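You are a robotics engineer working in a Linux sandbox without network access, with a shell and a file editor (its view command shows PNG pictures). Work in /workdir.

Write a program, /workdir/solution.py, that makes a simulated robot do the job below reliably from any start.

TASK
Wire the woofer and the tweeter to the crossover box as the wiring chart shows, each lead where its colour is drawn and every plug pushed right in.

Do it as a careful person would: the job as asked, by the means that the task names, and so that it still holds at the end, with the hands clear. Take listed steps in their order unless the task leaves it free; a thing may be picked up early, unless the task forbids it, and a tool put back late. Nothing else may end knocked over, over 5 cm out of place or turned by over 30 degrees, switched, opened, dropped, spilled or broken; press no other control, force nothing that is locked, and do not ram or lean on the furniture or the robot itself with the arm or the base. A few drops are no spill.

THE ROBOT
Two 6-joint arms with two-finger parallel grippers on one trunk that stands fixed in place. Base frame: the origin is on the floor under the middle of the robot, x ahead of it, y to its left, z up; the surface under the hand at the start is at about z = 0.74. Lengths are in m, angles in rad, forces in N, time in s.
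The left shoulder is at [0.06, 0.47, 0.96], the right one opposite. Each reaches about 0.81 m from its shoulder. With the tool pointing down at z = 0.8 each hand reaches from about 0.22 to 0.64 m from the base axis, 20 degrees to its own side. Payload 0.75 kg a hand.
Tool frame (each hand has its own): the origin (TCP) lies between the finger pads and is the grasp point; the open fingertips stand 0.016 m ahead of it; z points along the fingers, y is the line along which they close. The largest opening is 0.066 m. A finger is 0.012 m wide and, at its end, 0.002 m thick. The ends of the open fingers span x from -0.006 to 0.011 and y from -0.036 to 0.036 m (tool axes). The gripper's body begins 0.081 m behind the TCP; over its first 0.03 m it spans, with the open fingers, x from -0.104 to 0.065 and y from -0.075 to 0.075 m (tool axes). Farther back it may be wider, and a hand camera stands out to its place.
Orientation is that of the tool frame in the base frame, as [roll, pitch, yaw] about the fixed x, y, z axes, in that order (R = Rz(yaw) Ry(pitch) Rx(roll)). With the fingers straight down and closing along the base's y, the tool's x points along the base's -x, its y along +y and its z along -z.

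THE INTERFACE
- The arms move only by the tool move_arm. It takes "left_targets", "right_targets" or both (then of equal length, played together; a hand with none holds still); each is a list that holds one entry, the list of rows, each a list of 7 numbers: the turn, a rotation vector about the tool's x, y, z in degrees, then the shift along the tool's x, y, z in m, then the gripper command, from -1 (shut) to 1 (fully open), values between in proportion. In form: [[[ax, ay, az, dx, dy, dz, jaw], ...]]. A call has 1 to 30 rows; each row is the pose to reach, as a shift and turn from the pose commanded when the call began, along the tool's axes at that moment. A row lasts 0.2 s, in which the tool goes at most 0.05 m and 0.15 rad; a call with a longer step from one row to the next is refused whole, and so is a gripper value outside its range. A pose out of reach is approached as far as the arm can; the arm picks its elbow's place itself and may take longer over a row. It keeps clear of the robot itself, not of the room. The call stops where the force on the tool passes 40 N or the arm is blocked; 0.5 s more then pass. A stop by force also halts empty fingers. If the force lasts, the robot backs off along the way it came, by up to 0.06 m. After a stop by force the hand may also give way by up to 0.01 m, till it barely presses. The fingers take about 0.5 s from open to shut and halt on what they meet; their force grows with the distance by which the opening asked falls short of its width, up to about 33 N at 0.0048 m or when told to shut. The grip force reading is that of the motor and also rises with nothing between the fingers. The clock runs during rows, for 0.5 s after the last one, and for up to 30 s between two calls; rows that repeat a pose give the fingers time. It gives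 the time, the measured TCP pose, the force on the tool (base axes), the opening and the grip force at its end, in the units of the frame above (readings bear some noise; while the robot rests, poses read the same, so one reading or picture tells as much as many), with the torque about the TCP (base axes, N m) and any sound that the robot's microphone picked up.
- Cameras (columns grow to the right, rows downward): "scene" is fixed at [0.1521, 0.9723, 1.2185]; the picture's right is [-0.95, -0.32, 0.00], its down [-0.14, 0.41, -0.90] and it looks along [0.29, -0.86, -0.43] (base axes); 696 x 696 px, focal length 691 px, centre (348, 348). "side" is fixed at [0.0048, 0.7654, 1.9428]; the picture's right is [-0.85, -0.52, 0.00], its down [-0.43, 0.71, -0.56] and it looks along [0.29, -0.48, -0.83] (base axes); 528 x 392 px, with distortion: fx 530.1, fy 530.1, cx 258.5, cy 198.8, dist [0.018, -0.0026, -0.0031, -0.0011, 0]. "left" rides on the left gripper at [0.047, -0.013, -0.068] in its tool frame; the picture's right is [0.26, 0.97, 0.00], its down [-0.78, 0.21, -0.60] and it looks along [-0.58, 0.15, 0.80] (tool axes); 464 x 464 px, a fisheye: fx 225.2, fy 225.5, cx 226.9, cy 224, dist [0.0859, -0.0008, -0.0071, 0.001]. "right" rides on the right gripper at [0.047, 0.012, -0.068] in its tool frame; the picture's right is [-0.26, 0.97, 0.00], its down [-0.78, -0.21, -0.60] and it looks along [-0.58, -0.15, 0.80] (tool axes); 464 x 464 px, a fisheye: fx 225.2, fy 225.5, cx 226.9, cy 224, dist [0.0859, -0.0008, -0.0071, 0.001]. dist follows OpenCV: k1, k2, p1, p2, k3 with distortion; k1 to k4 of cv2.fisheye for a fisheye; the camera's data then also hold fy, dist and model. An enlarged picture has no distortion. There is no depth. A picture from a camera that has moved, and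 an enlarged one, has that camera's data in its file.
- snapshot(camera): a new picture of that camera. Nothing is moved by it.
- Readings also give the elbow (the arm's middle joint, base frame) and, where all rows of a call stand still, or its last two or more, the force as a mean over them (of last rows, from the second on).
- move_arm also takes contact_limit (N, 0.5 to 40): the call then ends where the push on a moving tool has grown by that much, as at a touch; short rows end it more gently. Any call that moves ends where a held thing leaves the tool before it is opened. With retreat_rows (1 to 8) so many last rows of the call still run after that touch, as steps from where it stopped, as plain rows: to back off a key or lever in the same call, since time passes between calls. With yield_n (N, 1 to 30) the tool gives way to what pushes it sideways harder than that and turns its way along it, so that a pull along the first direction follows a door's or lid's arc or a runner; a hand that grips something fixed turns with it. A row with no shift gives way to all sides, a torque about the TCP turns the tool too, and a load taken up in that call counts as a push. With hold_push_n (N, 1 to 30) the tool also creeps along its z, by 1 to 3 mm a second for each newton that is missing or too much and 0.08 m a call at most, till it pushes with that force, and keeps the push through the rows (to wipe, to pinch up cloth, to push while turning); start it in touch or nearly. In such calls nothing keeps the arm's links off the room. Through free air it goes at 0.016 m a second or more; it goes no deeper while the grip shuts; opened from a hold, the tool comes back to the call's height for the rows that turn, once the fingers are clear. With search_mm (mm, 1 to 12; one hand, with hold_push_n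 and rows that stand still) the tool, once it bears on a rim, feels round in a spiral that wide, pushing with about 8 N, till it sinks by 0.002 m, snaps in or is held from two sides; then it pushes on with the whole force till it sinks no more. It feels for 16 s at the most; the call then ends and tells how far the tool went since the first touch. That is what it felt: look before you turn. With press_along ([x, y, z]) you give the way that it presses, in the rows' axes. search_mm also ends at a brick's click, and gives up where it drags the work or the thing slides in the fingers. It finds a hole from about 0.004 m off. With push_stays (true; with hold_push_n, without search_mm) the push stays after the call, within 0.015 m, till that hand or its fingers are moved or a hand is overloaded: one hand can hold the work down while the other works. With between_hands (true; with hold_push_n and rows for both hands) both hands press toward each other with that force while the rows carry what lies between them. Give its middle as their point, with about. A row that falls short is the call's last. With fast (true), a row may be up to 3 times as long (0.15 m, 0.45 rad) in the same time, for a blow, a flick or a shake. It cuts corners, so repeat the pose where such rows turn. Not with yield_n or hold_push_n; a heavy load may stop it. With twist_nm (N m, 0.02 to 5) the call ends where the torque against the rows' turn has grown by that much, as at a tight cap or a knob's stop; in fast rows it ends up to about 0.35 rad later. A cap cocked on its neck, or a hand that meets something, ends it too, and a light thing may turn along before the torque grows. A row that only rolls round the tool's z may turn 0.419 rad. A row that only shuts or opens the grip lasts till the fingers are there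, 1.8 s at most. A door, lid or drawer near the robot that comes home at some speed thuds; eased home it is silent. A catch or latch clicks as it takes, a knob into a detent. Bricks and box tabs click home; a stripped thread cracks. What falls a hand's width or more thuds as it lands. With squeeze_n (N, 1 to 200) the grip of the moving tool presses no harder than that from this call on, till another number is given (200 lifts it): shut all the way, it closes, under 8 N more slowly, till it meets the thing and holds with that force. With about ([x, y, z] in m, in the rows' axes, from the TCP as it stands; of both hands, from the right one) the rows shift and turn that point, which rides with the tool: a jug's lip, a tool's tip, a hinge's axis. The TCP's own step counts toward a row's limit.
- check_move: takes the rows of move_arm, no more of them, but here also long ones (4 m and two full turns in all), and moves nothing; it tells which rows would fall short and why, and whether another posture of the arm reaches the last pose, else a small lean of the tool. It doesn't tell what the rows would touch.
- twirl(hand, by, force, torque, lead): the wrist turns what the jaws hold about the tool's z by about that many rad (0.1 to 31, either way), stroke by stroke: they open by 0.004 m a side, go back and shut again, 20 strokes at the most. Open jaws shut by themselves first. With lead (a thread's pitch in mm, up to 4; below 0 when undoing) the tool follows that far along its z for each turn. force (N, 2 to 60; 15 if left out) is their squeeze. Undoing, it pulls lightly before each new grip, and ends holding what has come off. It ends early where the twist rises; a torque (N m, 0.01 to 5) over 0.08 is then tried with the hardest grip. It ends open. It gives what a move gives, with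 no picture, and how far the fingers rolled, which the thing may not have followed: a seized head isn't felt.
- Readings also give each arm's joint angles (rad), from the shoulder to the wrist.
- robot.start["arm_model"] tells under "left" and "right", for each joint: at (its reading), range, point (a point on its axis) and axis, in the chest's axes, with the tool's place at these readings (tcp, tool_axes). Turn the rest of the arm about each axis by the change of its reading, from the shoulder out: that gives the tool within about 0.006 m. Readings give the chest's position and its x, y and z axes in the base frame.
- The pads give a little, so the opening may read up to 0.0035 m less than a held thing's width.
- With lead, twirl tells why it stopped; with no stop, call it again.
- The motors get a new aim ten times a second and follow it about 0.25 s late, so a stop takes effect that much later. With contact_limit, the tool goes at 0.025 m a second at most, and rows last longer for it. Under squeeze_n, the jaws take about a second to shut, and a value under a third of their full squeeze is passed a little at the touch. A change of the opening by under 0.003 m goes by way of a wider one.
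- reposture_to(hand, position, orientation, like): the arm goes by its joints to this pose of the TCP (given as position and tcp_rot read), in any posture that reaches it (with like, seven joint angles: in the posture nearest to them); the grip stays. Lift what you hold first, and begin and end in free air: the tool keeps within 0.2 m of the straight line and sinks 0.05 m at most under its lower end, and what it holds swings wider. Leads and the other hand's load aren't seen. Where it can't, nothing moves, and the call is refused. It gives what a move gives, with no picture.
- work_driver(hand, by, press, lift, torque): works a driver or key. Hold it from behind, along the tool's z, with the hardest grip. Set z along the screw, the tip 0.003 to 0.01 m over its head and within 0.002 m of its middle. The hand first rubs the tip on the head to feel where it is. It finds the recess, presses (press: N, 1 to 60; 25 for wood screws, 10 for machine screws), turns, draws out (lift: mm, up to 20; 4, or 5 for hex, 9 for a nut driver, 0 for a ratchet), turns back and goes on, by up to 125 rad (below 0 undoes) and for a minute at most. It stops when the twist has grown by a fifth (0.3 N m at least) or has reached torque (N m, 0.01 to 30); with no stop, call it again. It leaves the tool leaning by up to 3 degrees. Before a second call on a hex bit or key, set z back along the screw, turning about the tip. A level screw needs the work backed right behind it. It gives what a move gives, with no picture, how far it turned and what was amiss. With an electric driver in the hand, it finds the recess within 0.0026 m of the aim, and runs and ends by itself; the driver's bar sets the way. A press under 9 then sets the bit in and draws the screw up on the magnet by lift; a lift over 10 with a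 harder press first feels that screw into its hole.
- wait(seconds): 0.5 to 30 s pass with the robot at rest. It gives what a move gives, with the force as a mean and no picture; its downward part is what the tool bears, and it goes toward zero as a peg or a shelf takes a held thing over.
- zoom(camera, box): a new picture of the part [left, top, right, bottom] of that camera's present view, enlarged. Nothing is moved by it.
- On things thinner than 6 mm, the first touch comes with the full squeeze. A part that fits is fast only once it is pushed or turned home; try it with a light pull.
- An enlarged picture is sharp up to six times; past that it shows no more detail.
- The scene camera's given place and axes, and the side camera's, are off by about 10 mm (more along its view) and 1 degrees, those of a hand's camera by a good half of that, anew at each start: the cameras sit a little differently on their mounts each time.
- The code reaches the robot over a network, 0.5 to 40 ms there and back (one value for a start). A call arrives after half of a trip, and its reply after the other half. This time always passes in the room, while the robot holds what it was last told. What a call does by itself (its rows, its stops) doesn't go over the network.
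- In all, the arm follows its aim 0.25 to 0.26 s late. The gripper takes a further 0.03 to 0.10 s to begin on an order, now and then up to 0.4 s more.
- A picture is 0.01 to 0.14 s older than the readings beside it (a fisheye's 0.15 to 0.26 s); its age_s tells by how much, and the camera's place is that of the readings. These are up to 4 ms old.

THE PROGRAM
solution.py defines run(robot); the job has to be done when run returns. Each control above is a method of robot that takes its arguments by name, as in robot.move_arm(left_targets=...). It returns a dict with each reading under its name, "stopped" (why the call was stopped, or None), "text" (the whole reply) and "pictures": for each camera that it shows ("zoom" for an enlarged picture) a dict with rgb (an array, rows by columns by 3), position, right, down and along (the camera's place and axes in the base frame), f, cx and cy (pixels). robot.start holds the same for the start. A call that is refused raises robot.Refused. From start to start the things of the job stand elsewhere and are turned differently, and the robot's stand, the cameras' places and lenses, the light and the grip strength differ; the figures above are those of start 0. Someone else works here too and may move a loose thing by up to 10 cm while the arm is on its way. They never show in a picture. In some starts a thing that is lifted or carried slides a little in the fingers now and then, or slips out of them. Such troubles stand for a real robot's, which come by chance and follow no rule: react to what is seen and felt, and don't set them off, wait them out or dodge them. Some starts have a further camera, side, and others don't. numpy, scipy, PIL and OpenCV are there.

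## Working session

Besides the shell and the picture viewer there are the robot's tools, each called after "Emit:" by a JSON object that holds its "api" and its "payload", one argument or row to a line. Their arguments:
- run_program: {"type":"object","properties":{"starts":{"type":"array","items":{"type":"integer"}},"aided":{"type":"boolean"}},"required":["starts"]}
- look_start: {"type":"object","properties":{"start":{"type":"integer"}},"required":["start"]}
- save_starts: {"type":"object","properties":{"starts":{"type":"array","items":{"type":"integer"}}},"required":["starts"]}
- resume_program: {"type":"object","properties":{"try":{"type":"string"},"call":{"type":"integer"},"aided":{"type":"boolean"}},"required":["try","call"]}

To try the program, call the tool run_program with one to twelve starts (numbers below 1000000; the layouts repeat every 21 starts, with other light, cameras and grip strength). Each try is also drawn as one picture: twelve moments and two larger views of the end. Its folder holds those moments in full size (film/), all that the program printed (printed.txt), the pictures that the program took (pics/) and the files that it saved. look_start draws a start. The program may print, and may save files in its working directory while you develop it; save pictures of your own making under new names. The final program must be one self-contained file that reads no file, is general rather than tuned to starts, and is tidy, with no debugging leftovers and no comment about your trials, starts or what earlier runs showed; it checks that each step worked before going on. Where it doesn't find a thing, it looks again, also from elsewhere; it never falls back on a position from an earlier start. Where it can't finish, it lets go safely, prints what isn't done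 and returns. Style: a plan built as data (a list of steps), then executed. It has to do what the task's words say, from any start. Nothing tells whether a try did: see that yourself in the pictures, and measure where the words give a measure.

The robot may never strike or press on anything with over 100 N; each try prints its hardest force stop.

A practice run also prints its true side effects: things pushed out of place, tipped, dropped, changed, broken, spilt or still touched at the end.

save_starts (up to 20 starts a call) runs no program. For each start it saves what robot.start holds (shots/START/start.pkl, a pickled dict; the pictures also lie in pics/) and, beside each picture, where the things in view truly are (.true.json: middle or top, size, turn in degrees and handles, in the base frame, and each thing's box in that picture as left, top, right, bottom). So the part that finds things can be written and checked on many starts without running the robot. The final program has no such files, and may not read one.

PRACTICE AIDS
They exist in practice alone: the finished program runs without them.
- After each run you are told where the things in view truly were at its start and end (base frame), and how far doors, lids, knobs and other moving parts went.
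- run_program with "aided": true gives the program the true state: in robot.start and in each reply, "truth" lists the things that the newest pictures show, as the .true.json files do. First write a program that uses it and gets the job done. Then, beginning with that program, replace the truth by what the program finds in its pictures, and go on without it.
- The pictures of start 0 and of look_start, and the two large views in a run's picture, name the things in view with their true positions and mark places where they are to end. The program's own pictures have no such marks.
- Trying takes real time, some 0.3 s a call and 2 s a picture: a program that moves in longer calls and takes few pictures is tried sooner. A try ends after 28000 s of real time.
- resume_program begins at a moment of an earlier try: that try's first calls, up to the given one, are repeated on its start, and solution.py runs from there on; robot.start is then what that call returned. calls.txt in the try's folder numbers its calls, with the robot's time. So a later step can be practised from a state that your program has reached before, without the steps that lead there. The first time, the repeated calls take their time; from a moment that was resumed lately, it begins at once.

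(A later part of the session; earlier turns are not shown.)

Emit:
{"api": "run_program", "payload": {
  "starts": [537,558,579,600,538,559,580,528,534,540,543,545],
  "aided": true
}}

```text
start 537: the program ran to its end; ended at 643 s after 563 calls; force stops 0; side effects: none; picture: runs/051_start537/film.png
truly, at the start (base frame, m): red test lead middle [0.257, 0.286, 0.743]; red plug middle [0.371, 0.278, 0.746], turned -114.0 degrees; red plug middle [0.338, 0.205, 0.746], turned -114.0 degrees; black test lead middle [0.246, 0.054, 0.744]; black plug middle [0.343, 0.114, 0.746], turned -78.0 degrees; black plug middle [0.359, 0.037, 0.746], turned -79.0 degrees; yellow test lead middle [0.256, -0.032, 0.744]; yellow plug middle [0.367, -0.051, 0.746], turned -117.0 degrees; yellow plug middle [0.332, -0.12, 0.746], turned -121.0 degrees; blue test lead middle [0.287, -0.18, 0.743]; blue plug middle [0.401, -0.194, 0.746], turned -117.0 degrees; blue plug middle [0.364, -0.265, 0.746], turned -117.0 degrees; woofer test box middle [0.523, 0.225, 0.784], turned -93.0 degrees; crossover box middle [0.534, -0.027, 0.782], turned -93.0 degrees; tweeter test box middle [0.547, -0.264, 0.784], turned -90.0 degrees
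truly, at the end (base frame, m): red test lead middle [0.347, 0.161, 0.763]; red plug middle [0.438, 0.255, 0.78], turned -92.0 degrees; red plug middle [0.453, 0.067, 0.78], turned -93.0 degrees; black test lead middle [0.372, 0.07, 0.767]; black plug middle [0.436, 0.203, 0.78], turned -92.0 degrees; black plug middle [0.45, 0.015, 0.78], turned -92.0 degrees; yellow test lead middle [0.385, -0.144, 0.776]; yellow plug middle [0.446, -0.06, 0.78], turned -93.0 degrees; yellow plug middle [0.461, -0.29, 0.78], turned -90.0 degrees; blue test lead middle [0.349, -0.177, 0.759]; blue plug middle [0.443, -0.112, 0.78], turned -93.0 degrees; blue plug middle [0.461, -0.238, 0.78], turned -90.0 degrees; thumb nut middle [0.31, -0.585, 0.747], turned -90.0 degrees; grey coil middle [0.39, -0.575, 0.749], turned -65.0 degrees; new diaphragm middle [0.335, 0.605, 0.748], turned -98.0 degrees; cream coil middle [0.485, -0.555, 0.753], turned -105.0 degrees
the blue plug in HIGH -: the fingers are 15 mm apart, which is not the width of a plug
the blue plug in HIGH -: the fingers are 15 mm apart, which is not the width of a plug
All eight plugs are right in.

start 558: the program ran to its end; ended at 727 s after 625 calls; force stops 0; side effects: none; picture: runs/051_start558/film.png
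truly, at the start (base frame, m): red test lead middle [0.257, 0.286, 0.743]; red plug middle [0.371, 0.278, 0.746], turned -114.0 degrees; red plug middle [0.338, 0.205, 0.746], turned -114.0 degrees; black test lead middle [0.246, 0.054, 0.744]; black plug middle [0.343, 0.114, 0.746], turned -78.0 degrees; black plug middle [0.359, 0.037, 0.746], turned -79.0 degrees; yellow test lead middle [0.256, -0.032, 0.744]; yellow plug middle [0.367, -0.051, 0.746], turned -117.0 degrees; yellow plug middle [0.332, -0.12, 0.746], turned -121.0 degrees; blue test lead middle [0.287, -0.18, 0.743]; blue plug middle [0.401, -0.194, 0.746], turned -117.0 degrees; blue plug middle [0.364, -0.265, 0.746], turned -117.0 degrees; crossover box middle [0.534, -0.027, 0.782], turned -93.0 degrees; tweeter test box middle [0.547, -0.264, 0.784], turned -90.0 degrees; woofer test box middle [0.523, 0.225, 0.784], turned -93.0 degrees
truly, at the end (base frame, m): red test lead middle [0.347, 0.161, 0.759]; red plug middle [0.438, 0.255, 0.78], turned -92.0 degrees; red plug middle [0.453, 0.068, 0.78], turned -93.0 degrees; black test lead middle [0.373, 0.071, 0.766]; black plug middle [0.436, 0.203, 0.78], turned -92.0 degrees; black plug middle [0.45, 0.015, 0.78], turned -93.0 degrees; yellow test lead middle [0.386, -0.144, 0.774]; yellow plug middle [0.446, -0.06, 0.78], turned -94.0 degrees; yellow plug middle [0.461, -0.29, 0.78], turned -90.0 degrees; blue test lead middle [0.348, -0.177, 0.761]; blue plug middle [0.443, -0.112, 0.78], turned -93.0 degrees; blue plug middle [0.461, -0.238, 0.78], turned -90.0 degrees; thumb nut middle [0.31, -0.585, 0.747], turned -90.0 degrees; grey coil middle [0.39, -0.575, 0.749], turned -65.0 degrees; new diaphragm middle [0.335, 0.605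, 0.748], turned -98.0 degrees; cream coil middle [0.485, -0.555, 0.753], turned -105.0 degrees
the blue plug in HIGH -: the fingers are 15 mm apart, which is not the width of a plug
the blue plug in HIGH -: the fingers are 15 mm apart, which is not the width of a plug
the blue plug in HIGH -: another lead seems to be between the fingers with the blue plug
the yellow plug in tweeter -: another lead seems to be between the fingers with the yellow plug
All eight plugs are right in.

start 579: the program ran to its end; ended at 553 s after 478 calls; force stops 0; side effects: none; picture: runs/051_start579/film.png
truly, at the start (base frame, m): red test lead middle [0.257, 0.286, 0.743]; red plug middle [0.371, 0.278, 0.746], turned -114.0 degrees; red plug middle [0.338, 0.205, 0.746], turned -114.0 degrees; black test lead middle [0.246, 0.054, 0.744]; black plug middle [0.343, 0.114, 0.746], turned -78.0 degrees; black plug middle [0.359, 0.037, 0.746], turned -79.0 degrees; yellow test lead middle [0.256, -0.032, 0.744]; yellow plug middle [0.367, -0.051, 0.746], turned -117.0 degrees; yellow plug middle [0.332, -0.12, 0.746], turned -121.0 degrees; blue test lead middle [0.287, -0.18, 0.743]; blue plug middle [0.401, -0.194, 0.746], turned -117.0 degrees; blue plug middle [0.364, -0.265, 0.746], turned -117.0 degrees; tweeter test box middle [0.547, -0.264, 0.784], turned -90.0 degrees; crossover box middle [0.534, -0.027, 0.782], turned -93.0 degrees; woofer test box middle [0.523, 0.225, 0.784], turned -93.0 degrees
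truly, at the end (base frame, m): red test lead middle [0.347, 0.161, 0.759]; red plug middle [0.438, 0.255, 0.78], turned -92.0 degrees; red plug middle [0.453, 0.068, 0.78], turned -93.0 degrees; black test lead middle [0.372, 0.071, 0.766]; black plug middle [0.436, 0.203, 0.78], turned -92.0 degrees; black plug middle [0.45, 0.015, 0.78], turned -93.0 degrees; yellow test lead middle [0.384, -0.143, 0.775]; yellow plug middle [0.446, -0.06, 0.78], turned -93.0 degrees; yellow plug middle [0.461, -0.29, 0.78], turned -90.0 degrees; blue test lead middle [0.348, -0.174, 0.762]; blue plug middle [0.443, -0.112, 0.78], turned -93.0 degrees; blue plug middle [0.461, -0.238, 0.78], turned -90.0 degrees; thumb nut middle [0.31, -0.585, 0.747], turned -90.0 degrees; grey coil middle [0.39, -0.575, 0.749], turned -65.0 degrees; new diaphragm middle [0.335, 0.605, 0.748], turned -98.0 degrees; cream coil middle [0.485, -0.555, 0.753], turned -105.0 degrees
All eight plugs are right in.

start 600: the program ran to its end; ended at 555 s after 480 calls; force stops 0; side effects: none; picture: runs/051_start600/film.png
truly, at the start (base frame, m): red test lead middle [0.257, 0.286, 0.743]; red plug middle [0.371, 0.278, 0.746], turned -114.0 degrees; red plug middle [0.338, 0.205, 0.746], turned -114.0 degrees; black test lead middle [0.246, 0.054, 0.744]; black plug middle [0.343, 0.114, 0.746], turned -78.0 degrees; black plug middle [0.359, 0.037, 0.746], turned -79.0 degrees; yellow test lead middle [0.256, -0.032, 0.744]; yellow plug middle [0.367, -0.051, 0.746], turned -117.0 degrees; yellow plug middle [0.332, -0.12, 0.746], turned -121.0 degrees; blue test lead middle [0.287, -0.18, 0.743]; blue plug middle [0.401, -0.194, 0.746], turned -117.0 degrees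; blue plug middle [0.364, -0.265, 0.746], turned -117.0 degrees; woofer test box middle [0.523, 0.225, 0.784], turned -93.0 degrees; crossover box middle [0.534, -0.027, 0.782], turned -93.0 degrees; tweeter test box middle [0.547, -0.264, 0.784], turned -90.0 degrees
truly, at the end (base frame, m): red test lead middle [0.348, 0.161, 0.759]; red plug middle [0.438, 0.255, 0.78], turned -92.0 degrees; red plug middle [0.453, 0.067, 0.78], turned -93.0 degrees; black test lead middle [0.373, 0.07, 0.766]; black plug middle [0.436, 0.203, 0.78], turned -92.0 degrees; black plug middle [0.45, 0.015, 0.78], turned -92.0 degrees; yellow test lead middle [0.384, -0.144, 0.774]; yellow plug middle [0.446, -0.061, 0.78], turned -93.0 degrees; yellow plug middle [0.461, -0.29, 0.78], turned -90.0 degrees; blue test lead middle [0.348, -0.174, 0.761]; blue plug middle [0.443, -0.113, 0.78], turned -93.0 degrees; blue plug middle [0.461, -0.238, 0.78], turned -90.0 degrees; thumb nut middle [0.31, -0.585, 0.747], turned -90.0 degrees; grey coil middle [0.39, -0.575, 0.749], turned -65.0 degrees; new diaphragm middle [0.335, 0.605, 0.748], turned -98.0 degrees; cream coil middle [0.485, -0.555, 0.753], turned -105.0 degrees
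All eight plugs are right in.

start 538: the program ran to its end; ended at 576 s after 500 calls; force stops 0; side effects: none; picture: runs/051_start538/film.png
truly, at the start (base frame, m): red test lead middle [0.283, 0.229, 0.743]; red plug middle [0.377, 0.295, 0.746], turned -75.0 degrees; red plug middle [0.397, 0.218, 0.746], turned -75.0 degrees; black test lead middle [0.324, 0.026, 0.744]; black plug middle [0.397, 0.115, 0.746], turned -58.0 degrees; black plug middle [0.431, 0.056, 0.746], turned -55.0 degrees; yellow test lead middle [0.341, -0.081, 0.744]; yellow plug middle [0.435, -0.023, 0.746], turned -82.0 degrees; yellow plug middle [0.458, -0.098, 0.746], turned -78.0 degrees; blue test lead middle [0.255, -0.135, 0.742]; blue plug middle [0.357, -0.08, 0.746], turned -78.0 degrees; blue plug middle [0.367, -0.158, 0.746], turned -82.0 degrees; crossover box middle [0.588, 0.024, 0.782], turned -87.0 degrees; tweeter test box middle [0.575, -0.218, 0.784], turned -90.0 degrees; woofer test box middle [0.59, 0.289, 0.784], turned -83.0 degrees
truly, at the end (base frame, m): red test lead middle [0.4, 0.201, 0.765]; red plug middle [0.501, 0.303, 0.78], turned -82.0 degrees; red plug middle [0.497, 0.109, 0.78], turned -87.0 degrees; black test lead middle [0.407, 0.149, 0.758]; black plug middle [0.508, 0.252, 0.78], turned -83.0 degrees; black plug middle [0.5, 0.057, 0.78], turned -87.0 degrees; yellow test lead middle [0.401, -0.128, 0.768]; yellow plug middle [0.504, -0.019, 0.78], turned -86.0 degrees; yellow plug middle [0.489, -0.245, 0.78], turned -90.0 degrees; blue test lead middle [0.395, -0.129, 0.761]; blue plug middle [0.508, -0.071, 0.78], turned -87.0 degrees; blue plug middle [0.489, -0.193, 0.78], turned -90.0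 degrees; thumb nut middle [0.36, -0.535, 0.747], turned -90.0 degrees; grey coil middle [0.44, -0.525, 0.749], turned -65.0 degrees; thumb nut middle [0.39, -0.61, 0.747], turned -90.0 degrees; new diaphragm middle [0.385, 0.655, 0.748], turned -98.0 degrees
All eight plugs are right in.

start 559: the program ran to its end; ended at 595 s after 513 calls; force stops 0; side effects: none; picture: runs/051_start559/film.png
truly, at the start (base frame, m): red test lead middle [0.283, 0.229, 0.743]; red plug middle [0.377, 0.295, 0.746], turned -75.0 degrees; red plug middle [0.397, 0.218, 0.746], turned -75.0 degrees; black test lead middle [0.324, 0.027, 0.744]; black plug middle [0.397, 0.115, 0.746], turned -58.0 degrees; black plug middle [0.431, 0.056, 0.746], turned -55.0 degrees; yellow test lead middle [0.341, -0.081, 0.744]; yellow plug middle [0.435, -0.023, 0.746], turned -82.0 degrees; yellow plug middle [0.458, -0.098, 0.746], turned -78.0 degrees; blue test lead middle [0.255, -0.135, 0.742]; blue plug middle [0.357, -0.08, 0.746], turned -78.0 degrees; blue plug middle [0.367, -0.158, 0.746], turned -82.0 degrees; crossover box middle [0.588, 0.024, 0.782], turned -87.0 degrees; tweeter test box middle [0.575, -0.218, 0.784], turned -90.0 degrees; woofer test box middle [0.59, 0.289, 0.784], turned -83.0 degrees
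truly, at the end (base frame, m): red test lead middle [0.4, 0.199, 0.765]; red plug middle [0.501, 0.304, 0.78], turned -82.0 degrees; red plug middle [0.497, 0.109, 0.78], turned -87.0 degrees; black test lead middle [0.408, 0.148, 0.756]; black plug middle [0.508, 0.252, 0.78], turned -82.0 degrees; black plug middle [0.5, 0.057, 0.78], turned -87.0 degrees; yellow test lead middle [0.401, -0.128, 0.768]; yellow plug middle [0.504, -0.019, 0.78], turned -86.0 degrees; yellow plug middle [0.489, -0.244, 0.78], turned -90.0 degrees; blue test lead middle [0.395, -0.129, 0.761]; blue plug middle [0.507, -0.07, 0.78], turned -87.0 degrees; blue plug middle [0.489, -0.193, 0.78], turned -90.0 degrees; thumb nut middle [0.36, -0.535, 0.747], turned -90.0 degrees; grey coil middle [0.44, -0.525, 0.749], turned -65.0 degrees; thumb nut middle [0.39, -0.61, 0.747], turned -90.0 degrees; thumb nut middle [0.46, -0.61, 0.747], turned -90.0 degrees
All eight plugs are right in.

start 580: the program ran to its end; ended at 612 s after 537 calls; force stops 0; side effects: none; picture: runs/051_start580/film.png
truly, at the start (base frame, m): red test lead middle [0.283, 0.229, 0.743]; red plug middle [0.377, 0.295, 0.746], turned -75.0 degrees; red plug middle [0.397, 0.218, 0.746], turned -75.0 degrees; black test lead middle [0.324, 0.026, 0.744]; black plug middle [0.397, 0.115, 0.746], turned -58.0 degrees; black plug middle [0.431, 0.056, 0.746], turned -55.0 degrees; yellow test lead middle [0.341, -0.081, 0.744]; yellow plug middle [0.435, -0.023, 0.746], turned -82.0 degrees; yellow plug middle [0.458, -0.098, 0.746], turned -78.0 degrees; blue test lead middle [0.255, -0.135, 0.742]; blue plug middle [0.357, -0.08, 0.746], turned -78.0 degrees; blue plug middle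 [0.367, -0.158, 0.746], turned -82.0 degrees; woofer test box middle [0.59, 0.289, 0.784], turned -83.0 degrees; crossover box middle [0.588, 0.024, 0.782], turned -87.0 degrees; tweeter test box middle [0.575, -0.218, 0.784], turned -90.0 degrees
truly, at the end (base frame, m): red test lead middle [0.4, 0.201, 0.764]; red plug middle [0.501, 0.303, 0.78], turned -82.0 degrees; red plug middle [0.497, 0.109, 0.78], turned -87.0 degrees; black test lead middle [0.407, 0.149, 0.758]; black plug middle [0.508, 0.252, 0.78], turned -83.0 degrees; black plug middle [0.5, 0.057, 0.78], turned -87.0 degrees; yellow test lead middle [0.401, -0.128, 0.768]; yellow plug middle [0.504, -0.019, 0.78], turned -86.0 degrees; yellow plug middle [0.489, -0.245, 0.78], turned -90.0 degrees; blue test lead middle [0.399, -0.127, 0.761]; blue plug middle [0.508, -0.071, 0.78], turned -87.0 degrees; blue plug middle [0.489, -0.193, 0.78], turned -90.0 degrees; thumb nut middle [0.36, -0.535, 0.747], turned -90.0 degrees; grey coil middle [0.44, -0.525, 0.749], turned -65.0 degrees; thumb nut middle [0.39, -0.61, 0.747], turned -90.0 degrees; thumb nut middle [0.46, -0.61, 0.747], turned -90.0 degrees
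the blue plug in HIGH -: another lead seems to be between the fingers with the blue plug
All eight plugs are right in.

start 528: the program ran to its end; ended at 535 s after 459 calls; force stops 0; side effects: none; picture: runs/051_start528/film.png
truly, at the start (base frame, m): red test lead middle [0.316, 0.106, 0.743]; red plug middle [0.404, 0.18, 0.746], turned -70.0 degrees; red plug middle [0.431, 0.104, 0.746], turned -70.0 degrees; black test lead middle [0.272, -0.023, 0.743]; black plug middle [0.384, -0.003, 0.746], turned -97.0 degrees; black plug middle [0.372, -0.085, 0.747], turned -104.0 degrees; yellow test lead middle [0.32, -0.128, 0.743]; yellow plug middle [0.431, -0.126, 0.746], turned -110.0 degrees; yellow plug middle [0.411, -0.205, 0.746], turned -111.0 degrees; blue test lead middle [0.284, -0.259, 0.743]; blue plug middle [0.398, -0.251, 0.746], turned -106.0 degrees; blue plug middle [0.376, -0.328, 0.746], turned -106.0 degrees; woofer test box middle [0.6, 0.185, 0.784], turned -90.0 degrees; crossover box middle [0.588, -0.069, 0.782], turned -89.0 degrees
truly, at the end (base frame, m): red test lead middle [0.412, 0.119, 0.76]; red plug middle [0.514, 0.211, 0.78], turned -90.0 degrees; red plug middle [0.506, 0.023, 0.78], turned -91.0 degrees; black test lead middle [0.411, 0.067, 0.76]; black plug middle [0.514, 0.159, 0.78], turned -90.0 degrees; black plug middle [0.506, -0.029, 0.78], turned -91.0 degrees; yellow test lead middle [0.417, -0.223, 0.764]; yellow plug middle [0.505, -0.105, 0.78], turned -91.0 degrees; yellow plug middle [0.508, -0.347, 0.78], turned -93.0 degrees; blue test lead middle [0.403, -0.232, 0.763]; blue plug middle [0.504, -0.157, 0.78], turned -90.0 degrees; blue plug middle [0.51,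 -0.295, 0.78], turned -93.0 degrees; new diaphragm middle [0.385, 0.555, 0.748], turned -98.0 degrees; thumb nut middle [0.36, -0.635, 0.747], turned -90.0 degrees; grey coil middle [0.44, -0.625, 0.749], turned -65.0 degrees; reject tray middle [0.525, 0.535, 0.752], turned -90.0 degrees
All eight plugs are right in.

start 534: the program ran to its end; ended at 696 s after 563 calls; force stops 0; side effects: none; picture: runs/051_start534/film.png
truly, at the start (base frame, m): red test lead middle [0.342, 0.136, 0.743]; red plug middle [0.445, 0.187, 0.746], turned -84.0 degrees; red plug middle [0.453, 0.107, 0.746], turned -84.0 degrees; black test lead middle [0.357, -0.044, 0.743]; black plug middle [0.446, 0.028, 0.746], turned -71.0 degrees; black plug middle [0.472, -0.048, 0.746], turned -71.0 degrees; yellow test lead middle [0.347, -0.166, 0.743]; yellow plug middle [0.439, -0.097, 0.746], turned -73.0 degrees; yellow plug middle [0.462, -0.173, 0.746], turned -73.0 degrees; blue test lead middle [0.406, -0.317, 0.743]; blue plug middle [0.518, -0.342, 0.746], turned -123.0 degrees; blue plug middle [0.475, -0.409, 0.746], turned -123.0 degrees; tweeter test box middle [0.649, -0.296, 0.784], turned -90.0 degrees; woofer test box middle [0.643, 0.193, 0.784], turned -92.0 degrees; crossover box middle [0.65, -0.065, 0.782], turned -90.0 degrees
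truly, at the end (base frame, m): red test lead middle [0.464, 0.122, 0.759]; red plug middle [0.557, 0.221, 0.78], turned -91.0 degrees; red plug middle [0.564, 0.025, 0.78], turned -90.0 degrees; black test lead middle [0.463, 0.071, 0.758]; black plug middle [0.556, 0.169, 0.78], turned -92.0 degrees; black plug middle [0.564, -0.027, 0.78], turned -90.0 degrees; yellow test lead middle [0.469, -0.212, 0.762]; yellow plug middle [0.564, -0.103, 0.78], turned -90.0 degrees; yellow plug middle [0.563, -0.322, 0.78], turned -90.0 degrees; blue test lead middle [0.459, -0.212, 0.76]; blue plug middle [0.564, -0.155, 0.78], turned -90.0 degrees; blue plug middle [0.563, -0.27, 0.78], turned -90.0 degrees; new diaphragm middle [0.435, 0.555, 0.748], turned -98.0 degrees; thumb nut middle [0.41, -0.635, 0.747], turned -90.0 degrees; grey coil middle [0.49, -0.625, 0.749], turned -65.0 degrees; reject tray middle [0.575, 0.535, 0.752], turned -90.0 degrees
the black plug in LOW -: a lead pulls at the black plug
All eight plugs are right in.

start 540: the program ran to its end; ended at 587 s after 502 calls; force stops 0; side effects: none; picture: runs/051_start540/film.png
truly, at the start (base frame, m): red test lead middle [0.314, 0.176, 0.743]; red plug middle [0.406, 0.244, 0.746], turned -74.0 degrees; red plug middle [0.429, 0.168, 0.746], turned -74.0 degrees; black test lead middle [0.292, -0.039, 0.744]; black plug middle [0.38, 0.038, 0.746], turned -68.0 degrees; black plug middle [0.405, -0.039, 0.746], turned -70.0 degrees; yellow test lead middle [0.328, -0.123, 0.743]; yellow plug middle [0.442, -0.11, 0.746], turned -104.0 degrees; yellow plug middle [0.423, -0.188, 0.746], turned -104.0 degrees; blue test lead middle [0.332, -0.408, 0.743]; blue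 plug middle [0.427, -0.344, 0.746], turned -76.0 degrees; blue plug middle [0.446, -0.421, 0.746], turned -76.0 degrees; crossover box middle [0.588, -0.054, 0.782], turned -87.0 degrees; tweeter test box middle [0.582, -0.321, 0.784], turned -95.0 degrees; woofer test box middle [0.58, 0.182, 0.784], turned -90.0 degrees
truly, at the end (base frame, m): red test lead middle [0.395, 0.117, 0.764]; red plug middle [0.494, 0.208, 0.78], turned -90.0 degrees; red plug middle [0.498, 0.032, 0.78], turned -87.0 degrees; black test lead middle [0.398, 0.065, 0.758]; black plug middle [0.494, 0.156, 0.78], turned -90.0 degrees; black plug middle [0.501, -0.02, 0.78], turned -87.0 degrees; yellow test lead middle [0.409, -0.215, 0.762]; yellow plug middle [0.504, -0.096, 0.78], turned -87.0 degrees; yellow plug middle [0.494, -0.339, 0.78], turned -95.0 degrees; blue test lead middle [0.4, -0.214, 0.76]; blue plug middle [0.507, -0.148, 0.78], turned -87.0 degrees; blue plug middle [0.499, -0.287, 0.78], turned -95.0 degrees; new diaphragm middle [0.385, 0.555, 0.748], turned -98.0 degrees; thumb nut middle [0.36, -0.635, 0.747], turned -90.0 degrees; grey coil middle [0.44, -0.625, 0.749], turned -65.0 degrees; reject tray middle [0.525, 0.535, 0.752], turned -90.0 degrees
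All eight plugs are right in.

start 543: the program ran to its end; ended at 532 s after 470 calls; force stops 0; side effects: none; picture: runs/051_start543/film.png
truly, at the start (base frame, m): red test lead middle [0.272, 0.303, 0.743]; red plug middle [0.352, 0.385, 0.746], turned -65.0 degrees; red plug middle [0.386, 0.313, 0.746], turned -65.0 degrees; black test lead middle [0.314, 0.108, 0.744]; black plug middle [0.403, 0.182, 0.746], turned -70.0 degrees; black plug middle [0.427, 0.104, 0.746], turned -71.0 degrees; yellow test lead middle [0.361, 0.042, 0.743]; yellow plug middle [0.474, 0.02, 0.746], turned -121.0 degrees; yellow plug middle [0.432, -0.048, 0.746], turned -121.0 degrees; blue test lead middle [0.35, -0.216, 0.743]; blue plug middle [0.463, -0.197, 0.746], turned -101.0 degrees; blue plug middle [0.448, -0.275, 0.746], turned -101.0 degrees; woofer test box middle [0.581, 0.32, 0.784], turned -85.0 degrees; tweeter test box middle [0.593, -0.159, 0.784], turned -89.0 degrees; crossover box middle [0.6, 0.085, 0.782], turned -90.0 degrees
truly, at the end (base frame, m): red test lead middle [0.402, 0.248, 0.761]; red plug middle [0.493, 0.338, 0.78], turned -85.0 degrees; red plug middle [0.514, 0.175, 0.78], turned -90.0 degrees; black test lead middle [0.404, 0.198, 0.759]; black plug middle [0.497, 0.286, 0.78], turned -85.0 degrees; black plug middle [0.514, 0.123, 0.78], turned -90.0 degrees; yellow test lead middle [0.421, -0.068, 0.762]; yellow plug middle [0.514, 0.047, 0.78], turned -90.0 degrees; yellow plug middle [0.511, -0.184, 0.78], turned -90.0 degrees; blue test lead middle [0.408, -0.066, 0.762]; blue plug middle [0.514, -0.005, 0.78], turned -90.0 degrees; blue plug middle [0.511, -0.132, 0.78], turned -90.0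 degrees; thumb nut middle [0.36, -0.485, 0.747], turned -90.0 degrees; grey coil middle [0.44, -0.475, 0.749], turned -65.0 degrees; thumb nut middle [0.39, -0.56, 0.747], turned -90.0 degrees; thumb nut middle [0.46, -0.56, 0.747], turned -90.0 degrees
All eight plugs are right in.

start 545: the program ran to its end; ended at 572 s after 493 calls; force stops 0; side effects: none; picture: runs/051_start545/film.png
truly, at the start (base frame, m): red test lead middle [0.282, 0.198, 0.743]; red plug middle [0.37, 0.272, 0.746], turned -70.0 degrees; red plug middle [0.397, 0.197, 0.746], turned -70.0 degrees; black test lead middle [0.255, 0.024, 0.744]; black plug middle [0.355, 0.081, 0.746], turned -77.0 degrees; black plug middle [0.368, 0.004, 0.746], turned -84.0 degrees; yellow test lead middle [0.251, -0.078, 0.743]; yellow plug middle [0.364, -0.074, 0.746], turned -111.0 degrees; yellow plug middle [0.34, -0.154, 0.746], turned -110.0 degrees; blue test lead middle [0.28, -0.221, 0.743]; blue plug middle [0.392, -0.195, 0.746], turned -97.0 degrees; blue plug middle [0.381, -0.275, 0.746], turned -97.0 degrees; woofer test box middle [0.541, 0.237, 0.784], turned -88.0 degrees; crossover box middle [0.537, -0.022, 0.782], turned -88.0 degrees; tweeter test box middle [0.528, -0.282, 0.784], turned -94.0 degrees
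truly, at the end (base frame, m): red test lead middle [0.355, 0.163, 0.759]; red plug middle [0.455, 0.26, 0.78], turned -88.0 degrees; red plug middle [0.448, 0.065, 0.78], turned -88.0 degrees; black test lead middle [0.353, 0.114, 0.769]; black plug middle [0.456, 0.208, 0.78], turned -88.0 degrees; black plug middle [0.45, 0.013, 0.78], turned -88.0 degrees; yellow test lead middle [0.355, -0.179, 0.763]; yellow plug middle [0.453, -0.063, 0.78], turned -88.0 degrees; yellow plug middle [0.44, -0.302, 0.78], turned -94.0 degrees; blue test lead middle [0.345, -0.178, 0.76]; blue plug middle [0.455, -0.115, 0.78], turned -88.0 degrees; blue plug middle [0.444, -0.25, 0.78], turned -94.0 degrees; thumb nut middle [0.31, -0.585, 0.747], turned -90.0 degrees; grey coil middle [0.39, -0.575, 0.749], turned -65.0 degrees; new diaphragm middle [0.335, 0.605, 0.748], turned -98.0 degrees; cream coil middle [0.485, -0.555, 0.753], turned -105.0 degrees
All eight plugs are right in.
```

```bash
cd /workdir/dev; ls; ls old | tail -5; wc -l a_vision.py b_arm.py c_bench.py d_job.py; cat final.sh; cat build.sh; cat x_haul.py
```

```text
a_vision.py
b_arm.py
build.sh
c_bench.py
d_job.py
ends.py
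final.sh
gr.py
head.txt
lay.py
lint.py
mkstate.py
nl.py
old
pics.py
s_state.py
show.py
sub.py
t1.py
t10.py
t11.py
t12.py
t13.py
t14.py
t15.py
t16.py
t17.py
t18.py
t19.py
t2.py
t20.py
t21.py
t22.py
t23.py
t24.py
t25.py
t26.py
t27.py
t28.py
t29.py
t3.py
t30.py
t31.py
t32.py
t33.py
t34.py
t35.py
t36.py
t37.py
t38.py
t39.py
t4.py
t40.py
t41.py
t42.py
t43.py
t44.py
t45.py
t46.py
t47.py
t48.py
t49.py
t5.py
t50.py
t51.py
t52.py
t53.py
t54.py
t55.py
t56.py
t57.py
t58.py
t59.py
t6.py
t60.py
t61.py
t62.py
t63.py
t64.py
t65.py
t66.py
t67.py
t68.py
t69.py
t7.py
t70.py
t71.py
t8.py
t9.py
t90.py
t91.py
t92.py
t93.py
t94.py
t95.py
t96.py
t97.py
t98.py
t99.py
tl.py
tools.py
tr.py
x_exp1.py
x_exp2.py
x_exp3.py
x_exp4.py
x_exp5.py
x_exp6.py
x_exp7.py
x_haul.py
x_link.py
x_resume.py
z_dev.py
048
a_vision.py
b_arm.py
c_bench.py
d_job.py
  539 a_vision.py
  221 b_arm.py
  202 c_bench.py
  781 d_job.py
 1743 total
#!/bin/bash
cd /workdir/dev
{ cat head.txt; cat a_vision.py b_arm.py c_bench.py d_job.py | grep -v '#DEV'; } > ../solution.py
python3 -c "import ast;ast.parse(open('../solution.py').read())"
#!/bin/bash
cd /workdir/dev; cat "$@" z_dev.py > ../solution.py; python3 -c "import ast;ast.parse(open('../solution.py').read())"


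_connect = Job.connect
def connect(self, index):
    colour = self.chart[index]
    done = self.__dict__.setdefault("hauled", set())
    second = any(self.chart[e] == colour for e in self.gaps)
    if index not in self.gaps and colour not in done and second == (colour != "red"):
        done.add(colour); self.takes[index] = 6
    return _connect(self, index)
Job.connect = connect
```

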